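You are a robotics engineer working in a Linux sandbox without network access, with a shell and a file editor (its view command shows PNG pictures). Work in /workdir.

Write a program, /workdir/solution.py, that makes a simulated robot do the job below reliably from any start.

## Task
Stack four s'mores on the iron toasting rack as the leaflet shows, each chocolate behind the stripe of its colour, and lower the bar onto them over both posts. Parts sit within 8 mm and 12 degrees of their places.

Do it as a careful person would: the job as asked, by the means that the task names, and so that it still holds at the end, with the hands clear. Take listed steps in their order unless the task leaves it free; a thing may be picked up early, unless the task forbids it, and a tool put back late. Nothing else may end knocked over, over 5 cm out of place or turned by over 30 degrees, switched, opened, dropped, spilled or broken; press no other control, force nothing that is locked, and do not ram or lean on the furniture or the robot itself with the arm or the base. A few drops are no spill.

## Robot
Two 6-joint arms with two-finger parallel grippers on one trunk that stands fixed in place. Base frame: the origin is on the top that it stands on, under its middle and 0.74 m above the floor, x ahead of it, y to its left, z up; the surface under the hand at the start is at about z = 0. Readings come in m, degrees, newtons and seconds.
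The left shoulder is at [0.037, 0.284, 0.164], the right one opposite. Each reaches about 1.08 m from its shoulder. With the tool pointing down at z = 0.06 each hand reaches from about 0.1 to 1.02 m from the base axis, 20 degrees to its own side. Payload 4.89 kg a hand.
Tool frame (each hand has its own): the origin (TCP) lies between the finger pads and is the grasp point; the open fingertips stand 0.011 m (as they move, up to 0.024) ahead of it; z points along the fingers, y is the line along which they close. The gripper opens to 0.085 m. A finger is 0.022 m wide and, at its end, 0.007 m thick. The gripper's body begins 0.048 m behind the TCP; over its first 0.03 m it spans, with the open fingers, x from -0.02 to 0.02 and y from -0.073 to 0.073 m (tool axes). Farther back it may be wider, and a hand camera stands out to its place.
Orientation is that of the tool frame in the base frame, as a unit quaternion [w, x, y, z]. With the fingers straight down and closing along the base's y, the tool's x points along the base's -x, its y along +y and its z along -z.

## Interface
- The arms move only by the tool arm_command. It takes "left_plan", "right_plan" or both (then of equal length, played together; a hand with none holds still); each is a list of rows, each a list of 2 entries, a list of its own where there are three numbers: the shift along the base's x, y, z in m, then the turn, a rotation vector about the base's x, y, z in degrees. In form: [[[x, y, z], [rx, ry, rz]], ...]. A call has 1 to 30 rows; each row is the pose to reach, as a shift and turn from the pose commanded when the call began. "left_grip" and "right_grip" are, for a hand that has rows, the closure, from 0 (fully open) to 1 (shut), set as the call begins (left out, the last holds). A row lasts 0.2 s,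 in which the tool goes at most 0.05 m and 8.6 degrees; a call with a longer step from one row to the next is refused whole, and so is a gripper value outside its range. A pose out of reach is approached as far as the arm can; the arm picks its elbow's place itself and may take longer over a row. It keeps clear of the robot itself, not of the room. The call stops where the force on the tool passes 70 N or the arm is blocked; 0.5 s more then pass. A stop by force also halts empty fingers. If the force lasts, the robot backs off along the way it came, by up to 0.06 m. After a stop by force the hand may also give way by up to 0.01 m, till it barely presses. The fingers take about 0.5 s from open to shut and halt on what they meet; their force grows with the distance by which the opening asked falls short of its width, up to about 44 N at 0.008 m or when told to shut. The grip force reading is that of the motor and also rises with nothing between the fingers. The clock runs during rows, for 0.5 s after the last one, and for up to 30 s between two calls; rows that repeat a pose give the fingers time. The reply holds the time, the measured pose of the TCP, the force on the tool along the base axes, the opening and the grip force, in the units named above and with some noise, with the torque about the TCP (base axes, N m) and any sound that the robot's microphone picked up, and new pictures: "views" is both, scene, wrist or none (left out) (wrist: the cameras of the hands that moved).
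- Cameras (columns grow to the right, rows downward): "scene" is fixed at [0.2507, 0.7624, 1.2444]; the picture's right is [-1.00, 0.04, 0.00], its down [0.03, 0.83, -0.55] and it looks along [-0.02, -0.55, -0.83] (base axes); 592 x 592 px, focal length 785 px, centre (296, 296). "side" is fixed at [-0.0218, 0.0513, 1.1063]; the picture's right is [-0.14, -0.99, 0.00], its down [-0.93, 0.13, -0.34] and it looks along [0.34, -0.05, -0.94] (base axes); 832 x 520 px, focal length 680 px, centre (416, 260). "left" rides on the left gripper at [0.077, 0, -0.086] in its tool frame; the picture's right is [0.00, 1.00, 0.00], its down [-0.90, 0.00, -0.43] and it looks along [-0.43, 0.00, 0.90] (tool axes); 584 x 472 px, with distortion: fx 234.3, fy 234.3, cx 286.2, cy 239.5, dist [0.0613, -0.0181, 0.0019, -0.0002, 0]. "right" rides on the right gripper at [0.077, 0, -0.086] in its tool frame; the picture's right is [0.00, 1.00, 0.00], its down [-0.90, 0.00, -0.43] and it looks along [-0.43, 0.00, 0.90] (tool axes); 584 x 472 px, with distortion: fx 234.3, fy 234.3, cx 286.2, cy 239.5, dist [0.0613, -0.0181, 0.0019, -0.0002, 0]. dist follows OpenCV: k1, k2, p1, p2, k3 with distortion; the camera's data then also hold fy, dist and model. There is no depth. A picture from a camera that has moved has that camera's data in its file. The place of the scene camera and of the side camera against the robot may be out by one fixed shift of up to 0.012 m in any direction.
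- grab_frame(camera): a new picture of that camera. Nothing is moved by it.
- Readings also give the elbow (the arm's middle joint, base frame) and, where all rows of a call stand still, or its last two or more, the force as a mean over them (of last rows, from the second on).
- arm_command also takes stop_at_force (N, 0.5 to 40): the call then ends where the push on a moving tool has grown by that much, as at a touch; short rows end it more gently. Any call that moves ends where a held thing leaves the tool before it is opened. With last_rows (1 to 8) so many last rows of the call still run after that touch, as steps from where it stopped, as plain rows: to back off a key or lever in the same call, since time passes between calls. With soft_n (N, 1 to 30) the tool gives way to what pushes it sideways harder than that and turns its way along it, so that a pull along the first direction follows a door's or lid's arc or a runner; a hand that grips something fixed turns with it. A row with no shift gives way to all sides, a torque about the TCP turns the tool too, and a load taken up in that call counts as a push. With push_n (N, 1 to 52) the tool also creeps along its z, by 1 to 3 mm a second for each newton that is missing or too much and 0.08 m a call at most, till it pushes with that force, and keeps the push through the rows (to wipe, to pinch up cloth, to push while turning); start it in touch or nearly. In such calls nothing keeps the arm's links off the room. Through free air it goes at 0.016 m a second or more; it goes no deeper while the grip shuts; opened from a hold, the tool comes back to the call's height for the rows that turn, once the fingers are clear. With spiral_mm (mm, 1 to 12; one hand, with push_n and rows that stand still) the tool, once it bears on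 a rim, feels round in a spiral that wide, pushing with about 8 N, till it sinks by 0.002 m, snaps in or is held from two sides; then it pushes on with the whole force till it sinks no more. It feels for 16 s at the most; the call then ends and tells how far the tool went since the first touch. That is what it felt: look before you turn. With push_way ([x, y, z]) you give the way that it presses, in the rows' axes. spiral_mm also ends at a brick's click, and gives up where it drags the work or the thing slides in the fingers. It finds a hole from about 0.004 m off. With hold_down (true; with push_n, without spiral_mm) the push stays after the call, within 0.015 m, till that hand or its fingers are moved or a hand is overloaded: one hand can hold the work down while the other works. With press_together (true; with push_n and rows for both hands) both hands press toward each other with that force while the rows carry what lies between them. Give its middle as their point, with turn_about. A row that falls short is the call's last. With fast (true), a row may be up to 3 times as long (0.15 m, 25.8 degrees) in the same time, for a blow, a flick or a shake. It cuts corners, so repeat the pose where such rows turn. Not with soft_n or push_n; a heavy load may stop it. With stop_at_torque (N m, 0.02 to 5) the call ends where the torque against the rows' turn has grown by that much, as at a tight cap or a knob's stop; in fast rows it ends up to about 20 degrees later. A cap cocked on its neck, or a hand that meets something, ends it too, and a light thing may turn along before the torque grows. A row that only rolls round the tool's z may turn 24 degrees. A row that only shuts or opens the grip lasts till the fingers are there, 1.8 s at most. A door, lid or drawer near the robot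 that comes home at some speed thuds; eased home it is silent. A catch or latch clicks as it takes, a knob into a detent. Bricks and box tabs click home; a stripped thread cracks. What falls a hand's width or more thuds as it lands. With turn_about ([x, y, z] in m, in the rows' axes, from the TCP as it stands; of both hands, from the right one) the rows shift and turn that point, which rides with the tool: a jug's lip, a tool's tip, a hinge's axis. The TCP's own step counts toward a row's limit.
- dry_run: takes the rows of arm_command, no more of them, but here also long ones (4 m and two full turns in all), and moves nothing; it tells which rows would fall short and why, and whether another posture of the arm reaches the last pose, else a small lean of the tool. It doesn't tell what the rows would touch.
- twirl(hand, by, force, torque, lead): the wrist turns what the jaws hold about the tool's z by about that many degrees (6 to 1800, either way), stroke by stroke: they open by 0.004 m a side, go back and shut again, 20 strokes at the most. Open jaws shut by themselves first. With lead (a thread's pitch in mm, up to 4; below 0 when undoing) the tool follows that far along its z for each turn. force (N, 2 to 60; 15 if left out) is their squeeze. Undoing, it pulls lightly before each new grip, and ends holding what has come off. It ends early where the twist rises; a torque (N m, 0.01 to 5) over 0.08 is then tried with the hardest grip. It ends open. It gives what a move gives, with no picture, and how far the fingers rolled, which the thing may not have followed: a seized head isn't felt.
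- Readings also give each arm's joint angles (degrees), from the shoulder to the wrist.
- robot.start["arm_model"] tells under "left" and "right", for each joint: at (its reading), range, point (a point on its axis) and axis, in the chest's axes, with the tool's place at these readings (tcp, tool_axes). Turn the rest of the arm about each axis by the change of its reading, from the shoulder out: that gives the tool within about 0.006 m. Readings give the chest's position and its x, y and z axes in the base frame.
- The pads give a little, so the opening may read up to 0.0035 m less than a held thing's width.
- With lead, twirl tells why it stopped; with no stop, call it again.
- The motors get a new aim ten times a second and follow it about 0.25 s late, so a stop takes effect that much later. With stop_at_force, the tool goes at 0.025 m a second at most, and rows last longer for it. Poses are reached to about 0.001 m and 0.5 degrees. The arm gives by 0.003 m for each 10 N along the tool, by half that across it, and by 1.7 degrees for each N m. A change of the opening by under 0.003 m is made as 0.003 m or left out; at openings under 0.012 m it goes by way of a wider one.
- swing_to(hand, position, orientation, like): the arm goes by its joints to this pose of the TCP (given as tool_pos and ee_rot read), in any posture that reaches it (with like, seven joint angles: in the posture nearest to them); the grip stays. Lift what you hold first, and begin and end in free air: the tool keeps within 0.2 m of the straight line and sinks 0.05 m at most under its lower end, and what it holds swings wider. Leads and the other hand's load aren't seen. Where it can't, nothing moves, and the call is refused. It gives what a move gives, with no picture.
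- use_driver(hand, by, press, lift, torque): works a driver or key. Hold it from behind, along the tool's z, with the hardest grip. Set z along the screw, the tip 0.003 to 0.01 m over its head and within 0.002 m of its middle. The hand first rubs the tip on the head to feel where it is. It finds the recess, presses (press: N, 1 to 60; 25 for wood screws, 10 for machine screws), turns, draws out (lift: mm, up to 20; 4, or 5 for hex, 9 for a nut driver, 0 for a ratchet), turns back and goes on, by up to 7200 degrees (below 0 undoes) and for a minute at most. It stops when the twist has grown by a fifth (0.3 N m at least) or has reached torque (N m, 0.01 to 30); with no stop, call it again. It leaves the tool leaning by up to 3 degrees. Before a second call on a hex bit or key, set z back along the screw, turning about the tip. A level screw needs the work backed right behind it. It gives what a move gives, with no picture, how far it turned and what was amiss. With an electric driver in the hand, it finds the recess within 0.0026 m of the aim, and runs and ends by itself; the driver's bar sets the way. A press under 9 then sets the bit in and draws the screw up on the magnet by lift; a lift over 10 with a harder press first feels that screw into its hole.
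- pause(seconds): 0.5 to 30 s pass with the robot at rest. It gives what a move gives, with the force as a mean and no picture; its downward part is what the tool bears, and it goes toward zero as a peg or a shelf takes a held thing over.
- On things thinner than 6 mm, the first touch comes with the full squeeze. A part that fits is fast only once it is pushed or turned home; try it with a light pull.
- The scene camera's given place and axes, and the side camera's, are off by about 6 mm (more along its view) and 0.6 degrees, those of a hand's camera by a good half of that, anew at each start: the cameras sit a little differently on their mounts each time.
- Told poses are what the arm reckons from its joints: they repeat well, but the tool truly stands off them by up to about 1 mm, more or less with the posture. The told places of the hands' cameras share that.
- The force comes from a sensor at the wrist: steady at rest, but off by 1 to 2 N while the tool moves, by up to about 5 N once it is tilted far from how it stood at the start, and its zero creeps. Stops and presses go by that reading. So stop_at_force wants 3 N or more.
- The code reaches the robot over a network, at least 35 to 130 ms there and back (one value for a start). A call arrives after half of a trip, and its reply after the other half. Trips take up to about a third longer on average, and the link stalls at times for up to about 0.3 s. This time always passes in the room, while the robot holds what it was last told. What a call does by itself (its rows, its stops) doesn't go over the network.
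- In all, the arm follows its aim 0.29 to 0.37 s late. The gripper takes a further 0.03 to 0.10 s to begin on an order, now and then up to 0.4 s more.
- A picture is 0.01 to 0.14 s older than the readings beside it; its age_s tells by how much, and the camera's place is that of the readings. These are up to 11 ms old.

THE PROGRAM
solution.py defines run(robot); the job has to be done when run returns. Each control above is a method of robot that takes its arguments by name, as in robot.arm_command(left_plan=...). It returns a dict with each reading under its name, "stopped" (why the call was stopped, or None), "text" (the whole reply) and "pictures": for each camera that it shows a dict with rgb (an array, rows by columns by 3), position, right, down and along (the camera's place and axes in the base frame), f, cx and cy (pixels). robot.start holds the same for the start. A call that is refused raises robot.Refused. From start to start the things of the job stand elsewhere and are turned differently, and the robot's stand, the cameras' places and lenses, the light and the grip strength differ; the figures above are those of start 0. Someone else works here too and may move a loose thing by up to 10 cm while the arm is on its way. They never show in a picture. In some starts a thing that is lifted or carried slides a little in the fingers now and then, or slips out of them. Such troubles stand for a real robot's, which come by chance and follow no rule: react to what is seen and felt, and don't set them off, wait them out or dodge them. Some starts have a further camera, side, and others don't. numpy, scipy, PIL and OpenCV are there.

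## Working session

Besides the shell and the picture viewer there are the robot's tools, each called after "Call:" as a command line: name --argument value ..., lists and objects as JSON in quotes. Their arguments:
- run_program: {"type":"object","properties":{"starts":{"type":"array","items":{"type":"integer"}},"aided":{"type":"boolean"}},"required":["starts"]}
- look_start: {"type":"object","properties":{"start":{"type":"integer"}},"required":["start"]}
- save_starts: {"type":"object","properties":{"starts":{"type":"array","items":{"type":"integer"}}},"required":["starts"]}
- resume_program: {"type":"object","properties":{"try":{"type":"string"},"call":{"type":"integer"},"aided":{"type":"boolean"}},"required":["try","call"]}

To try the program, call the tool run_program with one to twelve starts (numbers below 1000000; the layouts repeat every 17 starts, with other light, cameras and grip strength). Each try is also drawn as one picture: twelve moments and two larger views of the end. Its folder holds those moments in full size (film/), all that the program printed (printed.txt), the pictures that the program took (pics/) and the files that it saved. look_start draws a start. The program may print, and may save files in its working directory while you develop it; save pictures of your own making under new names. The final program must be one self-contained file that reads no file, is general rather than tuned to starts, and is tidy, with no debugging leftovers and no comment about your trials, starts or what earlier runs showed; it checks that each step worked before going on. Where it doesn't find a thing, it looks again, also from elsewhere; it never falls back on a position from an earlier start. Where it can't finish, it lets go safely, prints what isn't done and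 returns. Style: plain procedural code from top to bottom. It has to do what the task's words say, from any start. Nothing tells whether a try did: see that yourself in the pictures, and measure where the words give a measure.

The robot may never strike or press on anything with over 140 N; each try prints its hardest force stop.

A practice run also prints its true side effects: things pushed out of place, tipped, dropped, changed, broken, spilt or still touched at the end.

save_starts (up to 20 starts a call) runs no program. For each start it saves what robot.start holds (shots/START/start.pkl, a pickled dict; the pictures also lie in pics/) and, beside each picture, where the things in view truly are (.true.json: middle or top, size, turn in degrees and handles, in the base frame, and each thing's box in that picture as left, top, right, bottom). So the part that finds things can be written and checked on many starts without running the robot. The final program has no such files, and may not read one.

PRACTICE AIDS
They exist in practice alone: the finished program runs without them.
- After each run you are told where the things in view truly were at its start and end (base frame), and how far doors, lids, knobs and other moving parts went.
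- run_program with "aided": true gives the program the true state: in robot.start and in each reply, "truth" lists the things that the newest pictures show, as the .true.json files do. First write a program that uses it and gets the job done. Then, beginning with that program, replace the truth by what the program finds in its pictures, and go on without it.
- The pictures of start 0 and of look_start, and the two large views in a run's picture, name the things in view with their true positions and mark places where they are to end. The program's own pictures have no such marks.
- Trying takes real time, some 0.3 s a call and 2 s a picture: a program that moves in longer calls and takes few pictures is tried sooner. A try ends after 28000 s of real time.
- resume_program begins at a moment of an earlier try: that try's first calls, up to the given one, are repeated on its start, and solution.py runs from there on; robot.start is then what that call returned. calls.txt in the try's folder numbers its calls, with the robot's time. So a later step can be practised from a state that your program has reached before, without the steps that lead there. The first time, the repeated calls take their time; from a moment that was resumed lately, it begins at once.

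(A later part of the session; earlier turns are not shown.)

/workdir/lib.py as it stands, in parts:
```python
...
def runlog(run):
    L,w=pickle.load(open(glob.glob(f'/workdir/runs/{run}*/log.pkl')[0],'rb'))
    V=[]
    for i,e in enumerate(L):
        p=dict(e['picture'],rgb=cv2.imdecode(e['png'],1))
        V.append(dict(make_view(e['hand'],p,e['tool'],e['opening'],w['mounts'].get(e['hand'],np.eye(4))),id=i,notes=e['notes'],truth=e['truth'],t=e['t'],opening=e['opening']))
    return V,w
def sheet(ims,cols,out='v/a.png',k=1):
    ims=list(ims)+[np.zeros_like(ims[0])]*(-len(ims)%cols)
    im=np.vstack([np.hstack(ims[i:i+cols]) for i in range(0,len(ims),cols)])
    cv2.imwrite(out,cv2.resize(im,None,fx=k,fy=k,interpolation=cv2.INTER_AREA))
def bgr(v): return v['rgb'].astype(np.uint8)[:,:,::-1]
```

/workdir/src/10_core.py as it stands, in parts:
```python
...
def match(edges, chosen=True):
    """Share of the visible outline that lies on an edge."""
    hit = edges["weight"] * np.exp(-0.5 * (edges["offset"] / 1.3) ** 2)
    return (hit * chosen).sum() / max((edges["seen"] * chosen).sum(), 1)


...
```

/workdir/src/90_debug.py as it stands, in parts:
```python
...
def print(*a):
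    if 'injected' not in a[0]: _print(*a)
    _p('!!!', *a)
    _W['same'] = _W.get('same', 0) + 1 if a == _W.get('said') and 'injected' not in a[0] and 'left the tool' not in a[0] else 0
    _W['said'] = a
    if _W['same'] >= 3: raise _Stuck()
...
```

Call:
run_program --starts '[102,103,104,105,106,107,108,109,110,111,112,114]' --aided true

```text
start 102: the program ran to its end; ended at 2443 s after 936 calls; force stops 0; side effects: none; picture: runs/019_start102/film.png
truly, at the start (base frame, m): iron toasting rack middle [0.254, -0.007, 0.038], turned -90.0 degrees; graham cracker middle [0.341, 0.271, 0.018], turned -92.0 degrees; graham cracker middle [0.338, 0.362, 0.018], turned -94.0 degrees; graham cracker middle [0.26, 0.283, 0.018], turned -88.0 degrees; graham cracker middle [0.261, 0.372, 0.018], turned -94.0 degrees; graham cracker middle [0.34, -0.267, 0.018], turned -84.0 degrees; graham cracker middle [0.337, -0.372, 0.018], turned -88.0 degrees; graham cracker middle [0.253, -0.28, 0.018], turned -93.0 degrees; graham cracker middle [0.255, -0.362, 0.018], turned -88.0 degrees; milk chocolate square middle [0.435, 0.12, 0.019], turned -90.0 degrees; white chocolate square middle [0.432, 0.28, 0.019], turned -89.0 degrees; milk chocolate square middle [0.435, 0.193, 0.019], turned -90.0 degrees; white chocolate square middle [0.433, 0.336, 0.019], turned -87.0 degrees; marshmallow middle [0.158, -0.08, 0.015], turned 146.0 degrees; marshmallow middle [0.438, -0.06, 0.015], turned -95.0 degrees; marshmallow middle [0.53, -0.433, 0.015], turned 53.0 degrees
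truly, at the end (base frame, m): iron toasting rack middle [0.254, -0.007, 0.038], turned -90.0 degrees; graham cracker middle [0.259, 0.032, 0.009], turned 0.0 degrees; graham cracker middle [0.258, -0.047, 0.009], turned 90.0 degrees; graham cracker middle [0.214, -0.049, 0.013], turned -91.0 degrees; graham cracker middle [0.259, 0.112, 0.053], turned 90.0 degrees; graham cracker middle [0.259, -0.046, 0.053], turned -90.0 degrees; graham cracker middle [0.26, 0.112, 0.009], turned -90.0 degrees; graham cracker middle [0.259, -0.128, 0.009], turned 180.0 degrees; graham cracker middle [0.257, 0.032, 0.053], turned -96.0 degrees; milk chocolate square middle [0.259, -0.047, 0.016], turned 179.0 degrees; white chocolate square middle [0.26, -0.128, 0.016], turned -179.0 degrees; milk chocolate square middle [0.26, 0.112, 0.016], turned 1.0 degrees; white chocolate square middle [0.26, 0.033, 0.016], turned 91.0 degrees; marshmallow middle [0.259, -0.049, 0.034], turned -57.0 degrees; marshmallow middle [0.259, 0.111, 0.034], turned -172.0 degrees; marshmallow middle [0.257, -0.128, 0.035], turned -79.0 degrees
Looking again, as the chocolate met something above its place.
Looking again, as the chocolate met something above its place.
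Looking again, as the chocolate met something above its place.
Looking again, as no cracker can be brought to the rack.
Looking again, as no cracker can be brought to the rack.
Looking again, as no cracker can be brought to the rack.
Looking again, as no cracker can be brought to the rack.
STUCK [4, 4, 4, 3]

start 103: the program ran to its end; ended at 2669 s after 1178 calls; force stops 0; side effects: none; picture: runs/019_start103/film.png
truly, at the start (base frame, m): iron toasting rack middle [0.229, -0.002, 0.038], turned -103.0 degrees; graham cracker middle [0.341, 0.273, 0.018], turned -99.0 degrees; graham cracker middle [0.341, 0.359, 0.018], turned -89.0 degrees; graham cracker middle [0.248, 0.282, 0.018], turned -93.0 degrees; graham cracker middle [0.261, 0.37, 0.018], turned -89.0 degrees; graham cracker middle [0.341, -0.271, 0.018], turned -92.0 degrees; graham cracker middle [0.348, -0.35, 0.018], turned -88.0 degrees; graham cracker middle [0.253, -0.271, 0.018], turned -88.0 degrees; graham cracker middle [0.271, -0.366, 0.018], turned -96.0 degrees; milk chocolate square middle [0.435, 0.12, 0.019], turned -90.0 degrees; white chocolate square middle [0.435, 0.267, 0.019], turned -90.0 degrees; milk chocolate square middle [0.437, 0.201, 0.019], turned -86.0 degrees; white chocolate square middle [0.436, 0.329, 0.019], turned -87.0 degrees; marshmallow middle [0.451, 0.042, 0.015], turned -178.0 degrees; marshmallow middle [0.441, -0.471, 0.015], turned -35.0 degrees; marshmallow middle [0.457, -0.046, 0.015], turned -160.0 degrees
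truly, at the end (base frame, m): iron toasting rack middle [0.276, 0.007, 0.038], turned -100.0 degrees; graham cracker middle [0.287, 0.045, 0.009], turned -100.0 degrees; graham cracker middle [0.274, -0.034, 0.009], turned -10.0 degrees; graham cracker middle [0.286, 0.045, 0.053], turned -101.0 degrees; graham cracker middle [0.368, 0.143, 0.01], turned 35.0 degrees; graham cracker middle [0.301, 0.123, 0.009], turned -10.0 degrees; graham cracker middle [0.259, -0.113, 0.009], turned -11.0 degrees; graham cracker middle [0.273, -0.113, 0.053], turned -8.0 degrees; graham cracker middle [0.274, -0.033, 0.053], turned -11.0 degrees; milk chocolate square middle [0.301, 0.123, 0.016], turned -9.0 degrees; white chocolate square middle [0.287, 0.045, 0.016], turned -6.0 degrees; milk chocolate square middle [0.273, -0.033, 0.016], turned -9.0 degrees; white chocolate square middle [0.261, -0.11, 0.016], turned -10.0 degrees; marshmallow middle [0.21, 0.13, 0.015], turned -134.0 degrees; marshmallow middle [0.287, 0.044, 0.034], turned -48.0 degrees; marshmallow middle [0.261, -0.113, 0.034], turned -73.0 degrees
Looking again, as the arm was stopped in row 8 (right hand): the held thing left the tool; the commanded pose is now the measured one.
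Looking again, as the chocolate has slid in the fingers.
Looking again, as the arm was stopped in row 14 (right hand): the held thing left the tool; the commanded pose is now the measured one.
Looking again, as the chocolate has slid in the fingers.
Looking again, as the arm was stopped in row 10 (right hand): the held thing left the tool; the commanded pose is now the measured one.
Looking again, as the arm was stopped in row 8 (left hand): the held thing left the tool; the commanded pose is now the measured one.
Looking again, as the bar is not where it was.
Looking again, as no cracker can be brought to the rack.
Not done: the bays hold [3, 4, 4, 4] of 4 parts each, and the bar is not on.

start 104: the program ran to its end; ended at 596 s after 254 calls; force stops 0; side effects: none; picture: runs/019_start104/film.png
truly, at the start (base frame, m): iron toasting rack middle [0.27, 0.1, 0.038], turned -90.0 degrees; graham cracker middle [0.347, 0.363, 0.018], turned -94.0 degrees; graham cracker middle [0.339, 0.461, 0.018], turned -104.0 degrees; graham cracker middle [0.252, 0.371, 0.018], turned -106.0 degrees; graham cracker middle [0.257, 0.449, 0.018], turned -91.0 degrees; graham cracker middle [0.334, -0.166, 0.018], turned -94.0 degrees; graham cracker middle [0.342, -0.263, 0.018], turned -97.0 degrees; graham cracker middle [0.246, -0.167, 0.018], turned -87.0 degrees; graham cracker middle [0.253, -0.259, 0.018], turned -91.0 degrees; milk chocolate square middle [0.434, 0.236, 0.019], turned -87.0 degrees; white chocolate square middle [0.433, 0.352, 0.019], turned -94.0 degrees; milk chocolate square middle [0.435, 0.294, 0.019], turned -90.0 degrees; white chocolate square middle [0.436, 0.412, 0.019], turned -91.0 degrees; marshmallow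 middle [0.476, -0.002, 0.019], turned 17.0 degrees; marshmallow middle [0.149, -0.064, 0.015], turned 167.0 degrees; marshmallow middle [0.068, -0.205, 0.015], turned -129.0 degrees
truly, at the end (base frame, m): iron toasting rack middle [0.27, 0.1, 0.038], turned -90.0 degrees; graham cracker middle [0.275, 0.221, 0.009], turned -90.0 degrees; graham cracker middle [0.339, 0.461, 0.018], turned -104.0 degrees; graham cracker middle [0.252, 0.371, 0.018], turned -106.0 degrees; graham cracker middle [0.257, 0.449, 0.018], turned -91.0 degrees; graham cracker middle [0.275, -0.019, 0.009], turned 89.0 degrees; graham cracker middle [0.275, 0.139, 0.009], turned -89.0 degrees; graham cracker middle [0.275, 0.06, 0.009], turned 0.0 degrees; graham cracker middle [0.253, -0.259, 0.018], turned -91.0 degrees; milk chocolate square middle [0.434, 0.236, 0.019], turned -87.0 degrees; white chocolate square middle [0.406, 0.158, 0.004], turned 176.0 degrees; milk chocolate square middle [0.277, 0.06, 0.016], turned 92.0 degrees; white chocolate square middle [0.276, 0.14, 0.016], turned 88.0 degrees; marshmallow middle [0.476, -0.002, 0.019], turned 17.0 degrees; marshmallow middle [0.149, -0.064, 0.015], turned 167.0 degrees; marshmallow middle [0.068, -0.205, 0.015], turned -129.0 degrees
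Looking again, as the fingers met something beside the chocolate.
Looking again, as the fingers met something beside the chocolate.
Looking again, as the fingers met something beside the chocolate.
Looking again, as the fingers met something beside the chocolate.
STUCK [1, 2, 2, 1]

start 105: the program ran to its end; ended at 1327 s after 564 calls; force stops 0; side effects: none; picture: runs/019_start105/film.png
truly, at the start (base frame, m): iron toasting rack middle [0.283, -0.019, 0.038], turned -90.0 degrees; graham cracker middle [0.346, 0.284, 0.018], turned -96.0 degrees; graham cracker middle [0.348, 0.36, 0.018], turned -90.0 degrees; graham cracker middle [0.25, 0.267, 0.018], turned -93.0 degrees; graham cracker middle [0.262, 0.364, 0.018], turned -94.0 degrees; graham cracker middle [0.341, -0.271, 0.018], turned -92.0 degrees; graham cracker middle [0.339, -0.361, 0.018], turned -85.0 degrees; graham cracker middle [0.259, -0.263, 0.018], turned -95.0 degrees; graham cracker middle [0.247, -0.349, 0.018], turned -90.0 degrees; milk chocolate square middle [0.435, 0.12, 0.019], turned -90.0 degrees; white chocolate square middle [0.435, 0.28, 0.019], turned -95.0 degrees; milk chocolate square middle [0.436, 0.201, 0.019], turned -94.0 degrees; white chocolate square middle [0.435, 0.34, 0.019], turned -90.0 degrees; marshmallow middle [0.43, 0.025, 0.015], turned 9.0 degrees; marshmallow middle [0.158, -0.23, 0.015], turned 74.0 degrees; marshmallow middle [0.477, -0.15, 0.019], turned -174.0 degrees
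truly, at the end (base frame, m): iron toasting rack middle [0.283, -0.019, 0.038], turned -90.0 degrees; graham cracker middle [0.288, 0.022, 0.009], turned 90.0 degrees; graham cracker middle [0.288, -0.058, 0.009], turned -180.0 degrees; graham cracker middle [0.329, 0.126, 0.014], turned -164.0 degrees; graham cracker middle [0.289, -0.059, 0.053], turned 180.0 degrees; graham cracker middle [0.289, 0.102, 0.009], turned 0.0 degrees; graham cracker middle [0.287, -0.139, 0.009], turned 90.0 degrees; graham cracker middle [0.287, -0.139, 0.053], turned -89.0 degrees; graham cracker middle [0.288, 0.102, 0.053], turned 179.0 degrees; milk chocolate square middle [0.289, 0.102, 0.016], turned 0.0 degrees; white chocolate square middle [0.289, -0.138, 0.016], turned 89.0 degrees; milk chocolate square middle [0.288, -0.058, 0.016], turned -179.0 degrees; white chocolate square middle [0.29, 0.025, 0.016], turned 96.0 degrees; marshmallow middle [0.288, 0.02, 0.035], turned -116.0 degrees; marshmallow middle [0.288, -0.138, 0.034], turned -76.0 degrees; marshmallow middle [0.287, 0.103, 0.034], turned -83.0 degrees
Looking again, as the arm was stopped in row 6 (left hand): the held thing left the tool; the commanded pose is now the measured one.
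Looking again, as the cracker is not where it was.
Looking again, as the cracker is not where it was.
Looking again, as the cracker is not where it was.
Looking again, as the cracker is not where it was.
STUCK [4, 3, 4, 4]

start 106: the program ran to its end; ended at 1432 s after 663 calls; force stops 0; side effects: none; picture: runs/019_start106/film.png
truly, at the start (base frame, m): iron toasting rack middle [0.27, 0.1, 0.038], turned -90.0 degrees; graham cracker middle [0.338, 0.365, 0.018], turned -96.0 degrees; graham cracker middle [0.338, 0.446, 0.018], turned -91.0 degrees; graham cracker middle [0.262, 0.366, 0.018], turned -86.0 degrees; graham cracker middle [0.253, 0.459, 0.018], turned -91.0 degrees; graham cracker middle [0.343, -0.185, 0.018], turned -93.0 degrees; graham cracker middle [0.341, -0.262, 0.018], turned -95.0 degrees; graham cracker middle [0.258, -0.165, 0.018], turned -84.0 degrees; graham cracker middle [0.248, -0.258, 0.018], turned -98.0 degrees; milk chocolate square middle [0.435, 0.22, 0.019], turned -90.0 degrees; white chocolate square middle [0.435, 0.367, 0.019], turned -90.0 degrees; milk chocolate square middle [0.434, 0.298, 0.019], turned -85.0 degrees; white chocolate square middle [0.438, 0.432, 0.019], turned -91.0 degrees; marshmallow middle [0.427, 0.069, 0.015], turned 0.0 degrees; marshmallow middle [0.18, -0.033, 0.015], turned 34.0 degrees; marshmallow middle [0.479, 0.094, 0.015], turned -25.0 degrees
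truly, at the end (base frame, m): iron toasting rack middle [0.27, 0.1, 0.038], turned -90.0 degrees; graham cracker middle [0.275, 0.221, 0.009], turned 0.0 degrees; graham cracker middle [0.276, 0.14, 0.052], turned 90.0 degrees; graham cracker middle [0.275, 0.06, 0.052], turned -180.0 degrees; graham cracker middle [0.275, 0.221, 0.052], turned 180.0 degrees; graham cracker middle [0.275, -0.02, 0.009], turned 0.0 degrees; graham cracker middle [0.275, 0.141, 0.009], turned -90.0 degrees; graham cracker middle [0.275, 0.06, 0.009], turned 0.0 degrees; graham cracker middle [0.275, -0.02, 0.052], turned -90.0 degrees; milk chocolate square middle [0.276, 0.059, 0.016], turned 180.0 degrees; white chocolate square middle [0.276, 0.14, 0.016], turned 179.0 degrees; milk chocolate square middle [0.275, 0.219, 0.016], turned 0.0 degrees; white chocolate square middle [0.276, -0.02, 0.016], turned 92.0 degrees; marshmallow middle [0.275, 0.059, 0.034], turned -87.0 degrees; marshmallow middle [0.275, -0.021, 0.034], turned -91.0 degrees; marshmallow middle [0.276, 0.221, 0.034], turned 64.0 degrees
Looking again, as the cracker is not where it was.
Looking again, as the marshmallow is not where it was.
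The four s'mores are stacked and the bar is on them.

start 107: the program ran to its end; ended at 1722 s after 725 calls; force stops 0; side effects: none; picture: runs/019_start107/film.png
truly, at the start (base frame, m): iron toasting rack middle [0.167, 0.051, 0.038], turned -105.0 degrees; graham cracker middle [0.339, 0.331, 0.018], turned -92.0 degrees; graham cracker middle [0.342, 0.408, 0.018], turned -87.0 degrees; graham cracker middle [0.253, 0.321, 0.018], turned -88.0 degrees; graham cracker middle [0.251, 0.409, 0.018], turned -97.0 degrees; graham cracker middle [0.347, -0.232, 0.018], turned -95.0 degrees; graham cracker middle [0.341, -0.309, 0.018], turned -89.0 degrees; graham cracker middle [0.247, -0.227, 0.018], turned -83.0 degrees; graham cracker middle [0.246, -0.306, 0.018], turned -94.0 degrees; milk chocolate square middle [0.435, 0.171, 0.019], turned -90.0 degrees; white chocolate square middle [0.435, 0.317, 0.019], turned -90.0 degrees; milk chocolate square middle [0.435, 0.244, 0.019], turned -90.0 degrees; white chocolate square middle [0.435, 0.39, 0.019], turned -90.0 degrees; marshmallow middle [0.448, -0.219, 0.023], turned -20.0 degrees; marshmallow middle [0.497, -0.023, 0.015], turned 50.0 degrees; marshmallow middle [0.455, 0.063, 0.015], turned 36.0 degrees
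truly, at the end (base frame, m): iron toasting rack middle [0.167, 0.051, 0.038], turned -105.0 degrees; graham cracker middle [0.204, 0.165, 0.009], turned -15.0 degrees; graham cracker middle [0.139, -0.065, 0.009], turned 165.0 degrees; graham cracker middle [0.225, 0.073, 0.03], turned -104.0 degrees; graham cracker middle [0.244, 0.153, 0.031], turned -14.0 degrees; graham cracker middle [0.162, 0.011, 0.009], turned -106.0 degrees; graham cracker middle [0.182, 0.088, 0.009], turned 75.0 degrees; graham cracker middle [0.183, 0.088, 0.053], turned -106.0 degrees; graham cracker middle [0.204, 0.165, 0.053], turned -105.0 degrees; milk chocolate square middle [0.16, 0.011, 0.016], turned -15.0 degrees; white chocolate square middle [0.181, 0.088, 0.016], turned -14.0 degrees; milk chocolate square middle [0.2, 0.165, 0.016], turned -14.0 degrees; white chocolate square middle [0.138, -0.066, 0.016], turned 165.0 degrees; marshmallow middle [0.137, -0.067, 0.035], turned -99.0 degrees; marshmallow middle [0.201, 0.166, 0.034], turned 178.0 degrees; marshmallow middle [0.182, 0.088, 0.034], turned 115.0 degrees
Looking again, as the fingers met something beside the cracker.
Looking again, as the fingers met something beside the cracker.
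Looking again, as the fingers met something beside the cracker.
Looking again, as no cracker can be brought to the rack.
Looking again, as no cracker can be brought to the rack.
Looking again, as no cracker can be brought to the rack.
Looking again, as no cracker can be brought to the rack.
STUCK [4, 4, 3, 3]

start 108: the program ran to its end; ended at 2328 s after 969 calls; force stops 0; side effects: none; picture: runs/019_start108/film.png
truly, at the start (base frame, m): iron toasting rack middle [0.266, 0.096, 0.038], turned -91.0 degrees; graham cracker middle [0.339, 0.362, 0.018], turned -87.0 degrees; graham cracker middle [0.347, 0.452, 0.018], turned -93.0 degrees; graham cracker middle [0.262, 0.364, 0.018], turned -80.0 degrees; graham cracker middle [0.255, 0.46, 0.018], turned -90.0 degrees; graham cracker middle [0.336, -0.162, 0.018], turned -84.0 degrees; graham cracker middle [0.334, -0.24, 0.018], turned -93.0 degrees; graham cracker middle [0.254, -0.173, 0.018], turned -86.0 degrees; graham cracker middle [0.255, -0.267, 0.018], turned -98.0 degrees; milk chocolate square middle [0.435, 0.22, 0.019], turned -90.0 degrees; white chocolate square middle [0.435, 0.367, 0.019], turned -90.0 degrees; milk chocolate square middle [0.435, 0.294, 0.019], turned -90.0 degrees; white chocolate square middle [0.435, 0.44, 0.019], turned -90.0 degrees; marshmallow middle [0.17, 0.054, 0.015], turned -43.0 degrees; marshmallow middle [0.426, 0.109, 0.015], turned -178.0 degrees; marshmallow middle [0.56, -0.164, 0.015], turned 5.0 degrees
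truly, at the end (base frame, m): iron toasting rack middle [0.266, 0.096, 0.038], turned -91.0 degrees; graham cracker middle [0.27, -0.025, 0.052], turned 179.0 degrees; graham cracker middle [0.272, 0.216, 0.009], turned 89.0 degrees; graham cracker middle [0.272, 0.135, 0.052], turned 178.0 degrees; graham cracker middle [0.272, 0.217, 0.052], turned 179.0 degrees; graham cracker middle [0.27, 0.057, 0.009], turned -90.0 degrees; graham cracker middle [0.272, 0.136, 0.009], turned -1.0 degrees; graham cracker middle [0.269, -0.025, 0.009], turned 179.0 degrees; graham cracker middle [0.27, 0.056, 0.052], turned 179.0 degrees; milk chocolate square middle [0.271, 0.056, 0.016], turned 89.0 degrees; white chocolate square middle [0.274, 0.136, 0.016], turned 88.0 degrees; milk chocolate square middle [0.271, 0.217, 0.016], turned 0.0 degrees; white chocolate square middle [0.271, -0.026, 0.016], turned 179.0 degrees; marshmallow middle [0.269, -0.024, 0.034], turned 89.0 degrees; marshmallow middle [0.27, 0.055, 0.034], turned -93.0 degrees; marshmallow middle [0.272, 0.133, 0.034], turned -123.0 degrees
Looking again, as the chocolate is not where it was.
Looking again, as the chocolate is not where it was.
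Looking again, as no chocolate can be brought to the rack.
Looking again, as the chocolate is not where it was.
Looking again, as the chocolate is not where it was.
Looking again, as the chocolate is not where it was.
Looking again, as no chocolate can be brought to the rack.
Looking again, as the chocolate is not where it was.
Looking again, as the chocolate is not where it was.
Looking again, as the fingers missed the chocolate.
Looking again, as the arm was stopped in row 7 (left hand): the held thing left the tool; the commanded pose is now the measured one.
Looking again, as the fingers met something beside the marshmallow.
Looking again, as the cracker is not where it was.
The four s'mores are stacked and the bar is on them.

start 109: the program ran to its end; ended at 1411 s after 621 calls; force stops 0; side effects: none; picture: runs/019_start109/film.png
truly, at the start (base frame, m): iron toasting rack middle [0.152, -0.021, 0.038], turned 78.0 degrees; graham cracker middle [0.344, 0.272, 0.018], turned -85.0 degrees; graham cracker middle [0.333, 0.359, 0.018], turned -87.0 degrees; graham cracker middle [0.249, 0.277, 0.018], turned -91.0 degrees; graham cracker middle [0.249, 0.352, 0.018], turned -94.0 degrees; graham cracker middle [0.338, -0.278, 0.018], turned -97.0 degrees; graham cracker middle [0.338, -0.369, 0.018], turned -97.0 degrees; graham cracker middle [0.248, -0.284, 0.018], turned -82.0 degrees; graham cracker middle [0.261, -0.372, 0.018], turned -88.0 degrees; milk chocolate square middle [0.434, 0.137, 0.019], turned -87.0 degrees; white chocolate square middle [0.435, 0.267, 0.019], turned -90.0 degrees; milk chocolate square middle [0.435, 0.193, 0.019], turned -90.0 degrees; white chocolate square middle [0.433, 0.332,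 0.019], turned -89.0 degrees; marshmallow middle [0.494, -0.31, 0.016], turned 87.0 degrees; marshmallow middle [0.421, -0.009, 0.015], turned 14.0 degrees; marshmallow middle [0.479, -0.017, 0.015], turned 51.0 degrees
truly, at the end (base frame, m): iron toasting rack middle [0.152, -0.021, 0.038], turned 78.0 degrees; graham cracker middle [0.155, 0.019, 0.009], turned 78.0 degrees; graham cracker middle [0.14, -0.058, 0.009], turned -102.0 degrees; graham cracker middle [0.171, 0.097, 0.052], turned -101.0 degrees; graham cracker middle [0.155, 0.019, 0.052], turned -11.0 degrees; graham cracker middle [0.123, -0.137, 0.009], turned -102.0 degrees; graham cracker middle [0.171, 0.098, 0.009], turned -12.0 degrees; graham cracker middle [0.124, -0.137, 0.052], turned -12.0 degrees; graham cracker middle [0.139, -0.058, 0.052], turned 168.0 degrees; milk chocolate square middle [0.124, -0.137, 0.016], turned -12.0 degrees; white chocolate square middle [0.172, 0.098, 0.016], turned -12.0 degrees; milk chocolate square middle [0.155, 0.019, 0.016], turned 169.0 degrees; white chocolate square middle [0.139, -0.058, 0.016], turned 78.0 degrees; marshmallow middle [0.173, 0.098, 0.034], turned -113.0 degrees; marshmallow middle [0.124, -0.138, 0.034], turned 92.0 degrees; marshmallow middle [0.155, 0.018, 0.034], turned 104.0 degrees
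Looking again, as the chocolate is not where it was.
Looking again, as the chocolate is not where it was.
Looking again, as the fingers met something beside the chocolate.
Looking again, as the fingers met something beside the chocolate.
The four s'mores are stacked and the bar is on them.

start 110: the program ran to its end; ended at 1045 s after 488 calls; force stops 0; side effects: none; picture: runs/019_start110/film.png
truly, at the start (base frame, m): iron toasting rack middle [0.274, -0.017, 0.038], turned -90.0 degrees; graham cracker middle [0.335, 0.285, 0.018], turned -89.0 degrees; graham cracker middle [0.336, 0.359, 0.018], turned -91.0 degrees; graham cracker middle [0.261, 0.258, 0.018], turned -87.0 degrees; graham cracker middle [0.248, 0.358, 0.018], turned -95.0 degrees; graham cracker middle [0.341, -0.271, 0.018], turned -92.0 degrees; graham cracker middle [0.337, -0.356, 0.018], turned -82.0 degrees; graham cracker middle [0.256, -0.263, 0.018], turned -97.0 degrees; graham cracker middle [0.253, -0.364, 0.018], turned -99.0 degrees; milk chocolate square middle [0.435, 0.12, 0.019], turned -90.0 degrees; white chocolate square middle [0.438, 0.259, 0.019], turned -94.0 degrees; milk chocolate square middle [0.437, 0.197, 0.019], turned -90.0 degrees; white chocolate square middle [0.435, 0.34, 0.019], turned -90.0 degrees; marshmallow middle [0.127, -0.133, 0.015], turned -29.0 degrees; marshmallow middle [0.45, -0.144, 0.023], turned 14.0 degrees; marshmallow middle [0.37, -0.454, 0.015], turned 86.0 degrees
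truly, at the end (base frame, m): iron toasting rack middle [0.274, -0.017, 0.038], turned -90.0 degrees; graham cracker middle [0.279, -0.137, 0.009], turned 180.0 degrees; graham cracker middle [0.28, 0.022, 0.009], turned 90.0 degrees; graham cracker middle [0.28, -0.058, 0.052], turned 180.0 degrees; graham cracker middle [0.28, 0.103, 0.052], turned -180.0 degrees; graham cracker middle [0.279, 0.022, 0.052], turned -90.0 degrees; graham cracker middle [0.279, 0.103, 0.009], turned 90.0 degrees; graham cracker middle [0.279, -0.056, 0.009], turned -90.0 degrees; graham cracker middle [0.279, -0.138, 0.052], turned 179.0 degrees; milk chocolate square middle [0.28, -0.057, 0.016], turned -180.0 degrees; white chocolate square middle [0.28, -0.137, 0.016], turned 91.0 degrees; milk chocolate square middle [0.28, 0.103, 0.016], turned 0.0 degrees; white chocolate square middle [0.281, 0.023, 0.016], turned -179.0 degrees; marshmallow middle [0.279, -0.138, 0.034], turned 162.0 degrees; marshmallow middle [0.281, -0.057, 0.034], turned -75.0 degrees; marshmallow middle [0.281, 0.022, 0.034], turned -11.0 degrees
Looking again, as row 1 steps farther than a row can; nothing moved.
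The four s'mores are stacked and the bar is on them.

start 111: the program ran to its end; ended at 1265 s after 561 calls; force stops 0; side effects: none; picture: runs/019_start111/film.png
truly, at the start (base frame, m): iron toasting rack middle [0.251, 0.204, 0.038], turned -86.0 degrees; graham cracker middle [0.347, 0.464, 0.018], turned -91.0 degrees; graham cracker middle [0.335, 0.55, 0.018], turned -84.0 degrees; graham cracker middle [0.258, 0.471, 0.018], turned -79.0 degrees; graham cracker middle [0.25, 0.56, 0.018], turned -85.0 degrees; graham cracker middle [0.337, -0.06, 0.018], turned -84.0 degrees; graham cracker middle [0.334, -0.16, 0.018], turned -85.0 degrees; graham cracker middle [0.253, -0.071, 0.018], turned -88.0 degrees; graham cracker middle [0.248, -0.165, 0.018], turned -95.0 degrees; milk chocolate square middle [0.435, 0.321, 0.019], turned -90.0 degrees; white chocolate square middle [0.434, 0.478, 0.019], turned -90.0 degrees; milk chocolate square middle [0.434, 0.399, 0.019], turned -86.0 degrees; white chocolate square middle [0.433, 0.535, 0.019], turned -90.0 degrees; marshmallow middle [0.426, 0.199, 0.015], turned 13.0 degrees; marshmallow middle [0.353, -0.256, 0.015], turned -74.0 degrees; marshmallow middle [0.556, -0.164, 0.015], turned -90.0 degrees
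truly, at the end (base frame, m): iron toasting rack middle [0.251, 0.204, 0.038], turned -86.0 degrees; graham cracker middle [0.253, 0.243, 0.009], turned 94.0 degrees; graham cracker middle [0.259, 0.164, 0.052], turned -176.0 degrees; graham cracker middle [0.248, 0.324, 0.052], turned -176.0 degrees; graham cracker middle [0.253, 0.244, 0.052], turned -176.0 degrees; graham cracker middle [0.259, 0.165, 0.009], turned 4.0 degrees; graham cracker middle [0.265, 0.083, 0.009], turned -176.0 degrees; graham cracker middle [0.248, 0.323, 0.009], turned -175.0 degrees; graham cracker middle [0.264, 0.085, 0.052], turned 94.0 degrees; milk chocolate square middle [0.247, 0.323, 0.016], turned -175.0 degrees; white chocolate square middle [0.265, 0.083, 0.016], turned -176.0 degrees; milk chocolate square middle [0.26, 0.164, 0.016], turned -176.0 degrees; white chocolate square middle [0.255, 0.242, 0.016], turned 4.0 degrees; marshmallow middle [0.248, 0.32, 0.034], turned 79.0 degrees; marshmallow middle [0.259, 0.163, 0.034], turned -163.0 degrees; marshmallow middle [0.253, 0.243, 0.034], turned -74.0 degrees
Looking again, as the fingers missed the marshmallow.
The four s'mores are stacked and the bar is on them.

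start 112: the program ran to its end; ended at 1376 s after 585 calls; force stops 0; side effects: none; picture: runs/019_start112/film.png
truly, at the start (base frame, m): iron toasting rack middle [0.226, 0.043, 0.038], turned -90.0 degrees; graham cracker middle [0.295, 0.328, 0.018], turned -92.0 degrees; graham cracker middle [0.296, 0.416, 0.018], turned -95.0 degrees; graham cracker middle [0.201, 0.329, 0.018], turned -97.0 degrees; graham cracker middle [0.203, 0.409, 0.018], turned -91.0 degrees; graham cracker middle [0.293, -0.222, 0.018], turned -83.0 degrees; graham cracker middle [0.29, -0.301, 0.018], turned -81.0 degrees; graham cracker middle [0.199, -0.213, 0.018], turned -85.0 degrees; graham cracker middle [0.206, -0.306, 0.018], turned -94.0 degrees; milk chocolate square middle [0.385, 0.171, 0.019], turned -90.0 degrees; white chocolate square middle [0.385, 0.317, 0.019], turned -90.0 degrees; milk chocolate square middle [0.385, 0.244, 0.019], turned -90.0 degrees; white chocolate square middle [0.388, 0.38, 0.019], turned -89.0 degrees; marshmallow middle [0.133, -0.05, 0.015], turned 167.0 degrees; marshmallow middle [0.363, -0.291, 0.023], turned -31.0 degrees; marshmallow middle [0.394, 0.052, 0.015], turned 76.0 degrees
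truly, at the end (base frame, m): iron toasting rack middle [0.226, 0.043, 0.038], turned -90.0 degrees; graham cracker middle [0.232, 0.163, 0.009], turned -180.0 degrees; graham cracker middle [0.231, 0.004, 0.009], turned -180.0 degrees; graham cracker middle [0.231, -0.078, 0.009], turned 0.0 degrees; graham cracker middle [0.203, 0.409, 0.018], turned -91.0 degrees; graham cracker middle [0.231, 0.082, 0.009], turned 0.0 degrees; graham cracker middle [0.29, -0.301, 0.018], turned -81.0 degrees; graham cracker middle [0.199, -0.213, 0.018], turned -85.0 degrees; graham cracker middle [0.206, -0.306, 0.018], turned -94.0 degrees; milk chocolate square middle [0.231, 0.164, 0.016], turned -180.0 degrees; white chocolate square middle [0.232, 0.084, 0.016], turned -90.0 degrees; milk chocolate square middle [0.231, 0.002, 0.016], turned -180.0 degrees; white chocolate square middle [0.232, -0.077, 0.016], turned 90.0 degrees; marshmallow middle [0.133, -0.05, 0.015], turned 167.0 degrees; marshmallow middle [0.363, -0.291, 0.023], turned -31.0 degrees; marshmallow middle [0.394, 0.052, 0.015], turned 76.0 degrees
Looking again, as the fingers met something beside the chocolate.
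Looking again, as the marshmallow is not where it was.
Looking again, as no chocolate can be brought to the rack.
Looking again, as the chocolate is not where it was.
Looking again, as no chocolate can be brought to the rack.
Looking again, as no chocolate can be brought to the rack.
Looking again, as no chocolate can be brought to the rack.
Looking again, as no chocolate can be brought to the rack.
STUCK [2, 2, 2, 1]

start 114: the program ran to its end; ended at 649 s after 280 calls; force stops 0; side effects: none; picture: runs/019_start114/film.png
truly, at the start (base frame, m): iron toasting rack middle [0.271, -0.002, 0.038], turned -91.0 degrees; graham cracker middle [0.334, 0.263, 0.018], turned -102.0 degrees; graham cracker middle [0.339, 0.351, 0.018], turned -88.0 degrees; graham cracker middle [0.246, 0.276, 0.018], turned -86.0 degrees; graham cracker middle [0.253, 0.359, 0.018], turned -91.0 degrees; graham cracker middle [0.337, -0.26, 0.018], turned -94.0 degrees; graham cracker middle [0.34, -0.338, 0.018], turned -86.0 degrees; graham cracker middle [0.253, -0.275, 0.018], turned -85.0 degrees; graham cracker middle [0.256, -0.36, 0.018], turned -84.0 degrees; milk chocolate square middle [0.435, 0.12, 0.019], turned -90.0 degrees; white chocolate square middle [0.435, 0.267, 0.019], turned -90.0 degrees; milk chocolate square middle [0.433, 0.183, 0.019], turned -93.0 degrees; white chocolate square middle [0.433, 0.324, 0.019], turned -87.0 degrees; marshmallow middle [0.148, -0.018, 0.015], turned -73.0 degrees; marshmallow middle [0.441, -0.1, 0.023], turned 8.0 degrees; marshmallow middle [0.469, 0.038, 0.015], turned -144.0 degrees
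truly, at the end (base frame, m): iron toasting rack middle [0.271, -0.002, 0.038], turned -91.0 degrees; graham cracker middle [0.276, -0.042, 0.009], turned 89.0 degrees; graham cracker middle [0.277, 0.037, 0.009], turned -1.0 degrees; graham cracker middle [0.246, 0.276, 0.018], turned -86.0 degrees; graham cracker middle [0.253, 0.359, 0.018], turned -91.0 degrees; graham cracker middle [0.278, 0.117, 0.009], turned -90.0 degrees; graham cracker middle [0.275, -0.122, 0.009], turned 88.0 degrees; graham cracker middle [0.253, -0.275, 0.018], turned -85.0 degrees; graham cracker middle [0.256, -0.36, 0.018], turned -84.0 degrees; milk chocolate square middle [0.279, 0.118, 0.016], turned -1.0 degrees; white chocolate square middle [0.278, 0.037, 0.016], turned -92.0 degrees; milk chocolate square middle [0.275, -0.042, 0.016], turned 91.0 degrees; white chocolate square middle [0.388, 0.14, 0.01], turned -129.0 degrees; marshmallow middle [0.148, -0.018, 0.015], turned -73.0 degrees; marshmallow middle [0.441, -0.1, 0.023], turned 8.0 degrees; marshmallow middle [0.469, 0.038, 0.015], turned -144.0 degrees
Looking again, as the chocolate has slipped out of the fingers.
Looking again, as the chocolate has slipped out of the fingers.
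Looking again, as no chocolate can be brought to the rack.
Looking again, as no chocolate can be brought to the rack.
Looking again, as no chocolate can be brought to the rack.
Looking again, as no chocolate can be brought to the rack.
STUCK [2, 2, 2, 1]
```

```bash
cd /workdir && cat > story.py <<'E'
import sys,re,glob
def story(run,tail=None,full=False):
    L=open(glob.glob(f'/workdir/runs/{run}*/log.txt')[0]).read().split('\n'); out=[]
    for l in L:
        l=re.sub(r'^\[ *\d+s t=(\d+)\]',r'\1',l)
        if 'SURVEY' in l: l=re.sub(r'rack \(.*?\) bar (\(.*?\)|None) leaflet .*? stacks',r'bar \1 stacks',l)
        if full or re.search('JOB|refused|INJECT|!!!|SURVEY|^   (cracker|choc|marsh)|FAILED|CRASH|GONE',l): out.append(l.replace('Looking again, as ','')[:190])
    return out
if __name__=='__main__':
    o=story(sys.argv[1],full=len(sys.argv)>4); a,b=float(sys.argv[2]),float(sys.argv[3]); t=0
    for l in o:
        m=re.match(r'(\d+) ',l)
        if m: t=int(m.group(1))
        if a<=t<=b: print(l)
E
grep -c INJECT runs/019_*/log.txt | tr '\n' ' '; for s in 104 114; do echo; echo == $s; python3 story.py 019_start$s 300 9999; done
```

```text
runs/019_start102/log.txt:7 runs/019_start103/log.txt:9 runs/019_start104/log.txt:1 runs/019_start105/log.txt:6 runs/019_start106/log.txt:8 runs/019_start107/log.txt:7 runs/019_start108/log.txt:7 runs/019_start109/log.txt:6 runs/019_start110/log.txt:4 runs/019_start111/log.txt:5 runs/019_start112/log.txt:5 runs/019_start114/log.txt:2 
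== 104
327 SURVEY to view 62 bar (366.3,121.7,0.0 yaw 86.8 tilt 0) stacks [1, 1, 1, 1] loose 12 missing [0, 0, 0] 
   marshmallow (476.5,-1.9,18.7 yaw 0.8 tilt 27) 143
   marshmallow (69.4,-204.6,15.0 yaw -6.4 tilt 0) 27
343 JOB left chocolate (435.9,411.7,18.5 yaw 89.0 tilt 0) -> bay 1 (275.3,140.3,16.0 yaw -90.0 tilt 0) lean 0
375 JOB left chocolate (435.2,293.7,18.5 yaw 90.3 tilt 0) -> bay 2 (275.4,60.3,16.0 yaw -90.0 tilt 0) lean 0
410 JOB left chocolate (433.3,351.8,18.5 yaw 85.8 tilt 0) -> bay 3 (275.4,-19.7,16.0 yaw -90.0 tilt 0) lean 0
433 INJECT chocolate 20 38 (388.1,117.6,100.3 yaw 158.7 tilt 0)
434 !!! injected drop.
459   still chocolate (432.5,351.2,18.5 yaw 86.6 tilt 0) views 3 q 0.11 of 0.66 GONE
459 SURVEY to view 80 bar (366.2,121.6,0.0 yaw 86.8 tilt 0) stacks [1, 2, 2, 1] loose 10 missing [0, 0, 0] 
   chocolate (405.8,158.0,3.5 yaw 85.4 tilt 0) 160
469 JOB left chocolate (405.8,158.0,3.5 yaw -4.6 tilt 0) -> bay 3 (275.4,-19.8,16.0 yaw -89.9 tilt 0) lean 0
480 !!! the fingers met something beside the chocolate.
502 SURVEY to view 89 bar (366.2,121.5,0.0 yaw 86.8 tilt 0) stacks [1, 2, 2, 1] loose 10 missing [0, 0, 0] 
   cracker (253.7,-258.7,18.2 yaw -1.5 tilt 0) 87
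   marshmallow (476.4,-2.0,18.7 yaw -0.4 tilt 27) 143
508 JOB left chocolate (405.8,158.4,3.5 yaw -4.7 tilt 0) -> bay 3 (275.5,-19.6,16.0 yaw -90.0 tilt 0) lean 12
518 !!! the fingers met something beside the chocolate.
540 SURVEY to view 98 bar (366.3,121.5,0.0 yaw 86.8 tilt 0) stacks [1, 2, 2, 1] loose 10 missing [0, 0, 0] 
   cracker (253.9,-259.2,18.2 yaw -0.7 tilt 0) 87
   marshmallow (476.4,-2.0,18.7 yaw 0.6 tilt 27) 143
547 JOB left chocolate (405.8,158.4,3.5 yaw -4.7 tilt 0) -> bay 3 (275.5,-19.8,16.0 yaw 90.0 tilt 0) lean 12
558 !!! the fingers met something beside the chocolate.
580 SURVEY to view 107 bar (366.1,121.4,0.0 yaw 86.8 tilt 0) stacks [1, 2, 2, 1] loose 10 missing [0, 0, 0] 
586 JOB left chocolate (405.6,158.1,3.5 yaw -4.9 tilt 0) -> bay 3 (275.5,-19.8,16.0 yaw -89.9 tilt 0) lean 22
596 !!! the fingers met something beside the chocolate.

== 114
312 INJECT chocolate 11 24 (359.0,63.3,100.7 yaw 129.9 tilt 1)
313 !!! injected drop.
340   still chocolate (432.6,322.1,18.5 yaw 2.7 tilt 0) views 3 q 0.19 of 0.66 GONE
340 SURVEY to view 52 bar (363.1,-8.0,0.0 yaw 88.5 tilt 0) stacks [1, 2, 1, 1] loose 11 missing [0, 0, 0] 
   chocolate (387.8,143.6,9.4 yaw 53.3 tilt 5) 150
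350 JOB right chocolate (435.6,120.5,18.5 yaw -0.0 tilt 0) -> bay 0 (278.6,117.3,16.0 yaw 89.0 tilt 0) lean 0
366 INJECT chocolate 5 24 (407.6,123.0,100.1 yaw -164.9 tilt 0)
367 !!! injected drop.
395 SURVEY to view 62 bar (363.1,-8.0,0.0 yaw 88.5 tilt 0) stacks [1, 2, 1, 1] loose 11 missing [0, 0, 0] 
   cracker (253.4,358.9,18.2 yaw -1.0 tilt 0) 66
   chocolate (433.0,120.4,18.5 yaw 1.4 tilt 0) 30
401 JOB right chocolate (433.2,183.0,18.5 yaw 87.4 tilt 0) -> bay 2 (275.9,-42.7,16.0 yaw -91.0 tilt 0) lean 0
434 JOB right chocolate (433.0,120.4,18.5 yaw 1.4 tilt 0) -> bay 0 (278.5,117.3,16.0 yaw 89.0 tilt 0) lean 0
463 JOB right chocolate (387.8,143.5,9.4 yaw 53.3 tilt 5) -> bay 3 (274.5,-122.6,16.0 yaw 89.0 tilt 0) lean 32
486 !!! the chocolate has slipped out of the fingers.
513 SURVEY to view 80 bar (362.4,-8.8,0.0 yaw 88.7 tilt 0) stacks [2, 2, 2, 1] loose 9 missing [0, 0, 0] 
   cracker (253.4,358.9,18.2 yaw -0.4 tilt 0) 66
   chocolate (385.9,142.7,9.1 yaw 53.6 tilt 5) 150
518 JOB right chocolate (385.9,142.7,9.1 yaw 53.6 tilt 5) -> bay 3 (274.7,-122.5,16.0 yaw 89.1 tilt 0) lean 40
541 !!! the chocolate has slipped out of the fingers.
567 SURVEY to view 90 bar (361.9,-9.8,0.0 yaw 88.8 tilt 0) stacks [2, 2, 2, 1] loose 9 missing [0, 0, 0] 
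   chocolate (387.7,139.7,9.3 yaw 50.7 tilt 5) 150
567 !!! no chocolate can be brought to the rack.
594 SURVEY to view 98 bar (361.9,-9.7,0.0 yaw 88.8 tilt 0) stacks [2, 2, 2, 1] loose 9 missing [0, 0, 0] 
   cracker (252.5,-275.8,18.2 yaw 5.7 tilt 0) 44
594 !!! no chocolate can be brought to the rack.
622 SURVEY to view 106 bar (361.9,-9.8,0.0 yaw 88.8 tilt 0) stacks [2, 2, 2, 1] loose 9 missing [0, 0, 0] 
   cracker (252.7,-275.9,18.2 yaw 4.9 tilt 0) 44
622 !!! no chocolate can be brought to the rack.
649 SURVEY to view 114 bar (362.0,-9.8,0.0 yaw 88.8 tilt 0) stacks [2, 2, 2, 1] loose 9 missing [0, 0, 0] 
   cracker (253.3,358.8,18.2 yaw -1.3 tilt 0) 66
649 !!! no chocolate can be brought to the rack.
```

```bash
cd /workdir && python3 story.py 019_start104 469 481 f; python3 story.py 019_start114 463 487 f; cat > /tmp/a.py <<'E'
from lib import *
V,w=runlog('019_start104'); a=[bgr(V[80]),bgr(V[89])]
V,w=runlog('019_start114'); a+=[bgr(V[70]),bgr(V[71])]
sheet(a,2)
E
python3 - < /tmp/a.py
```

```text
469 JOB left chocolate (405.8,158.0,3.5 yaw -4.6 tilt 0) -> bay 3 (275.4,-19.8,16.0 yaw -89.9 tilt 0) lean 0
473   see 80 [-0.5 -0.5  0. ] yaw -0.2 like 0.68  TRUTH-est [0.7 0.5 0.5] yaw 0.8 tilt 0
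473   see 80 [-0.5 -0.5  0. ] yaw 0.0 like 0.68  TRUTH-est [0.7 0.5 0.5] yaw 0.8 tilt 0
480   lowered: left 5.6 stopped in row 24 (left hand): the force on the tool changed off [-0.2 -0.4  5.6] F [0.5, 0.6, 0.5] T [-0.1, 0.04, 0.01]
480 !!! the fingers met something beside the chocolate.
463   see 69 [ 1.1 -0.2  0. ] yaw 0.6 like 0.79  TRUTH-est [0.2 1.7 0. ] yaw -0.7 tilt 0
463 JOB right chocolate (387.8,143.5,9.4 yaw 53.3 tilt 5) -> bay 3 (274.5,-122.6,16.0 yaw 89.0 tilt 0) lean 32
469   see 70 [-1.5 -0.4  0. ] yaw -0.1 like 0.72  TRUTH-est [ 1.7 -0.1  0.6] yaw 0.8 tilt 5
469   see 70 [-1.5 -0.5  0. ] yaw 0.3 like 0.72  TRUTH-est [1.8 0.1 0.9] yaw 0.3 tilt 5
476   lowered: left 1.2 stopped in row 25 (right hand): the force on the tool change off [-0.4  0.8  1.2] F [-0.2, 0.2, 1.2] T [0.08, -0.05, -0.01]
476   see 71 [ 0.4 -0.6  0. ] yaw 0.0 like 0.78  TRUTH-est [1.4 0.7 0.9] yaw 0.3 tilt 5
482   gripped 37.5 0.046 23.2 F [0.8, 1.3, 2.6]
486   not holding 0.1 0.0372
486 !!! the chocolate has slipped out of the fingers.
486   not holding 0.1 0.0372
```

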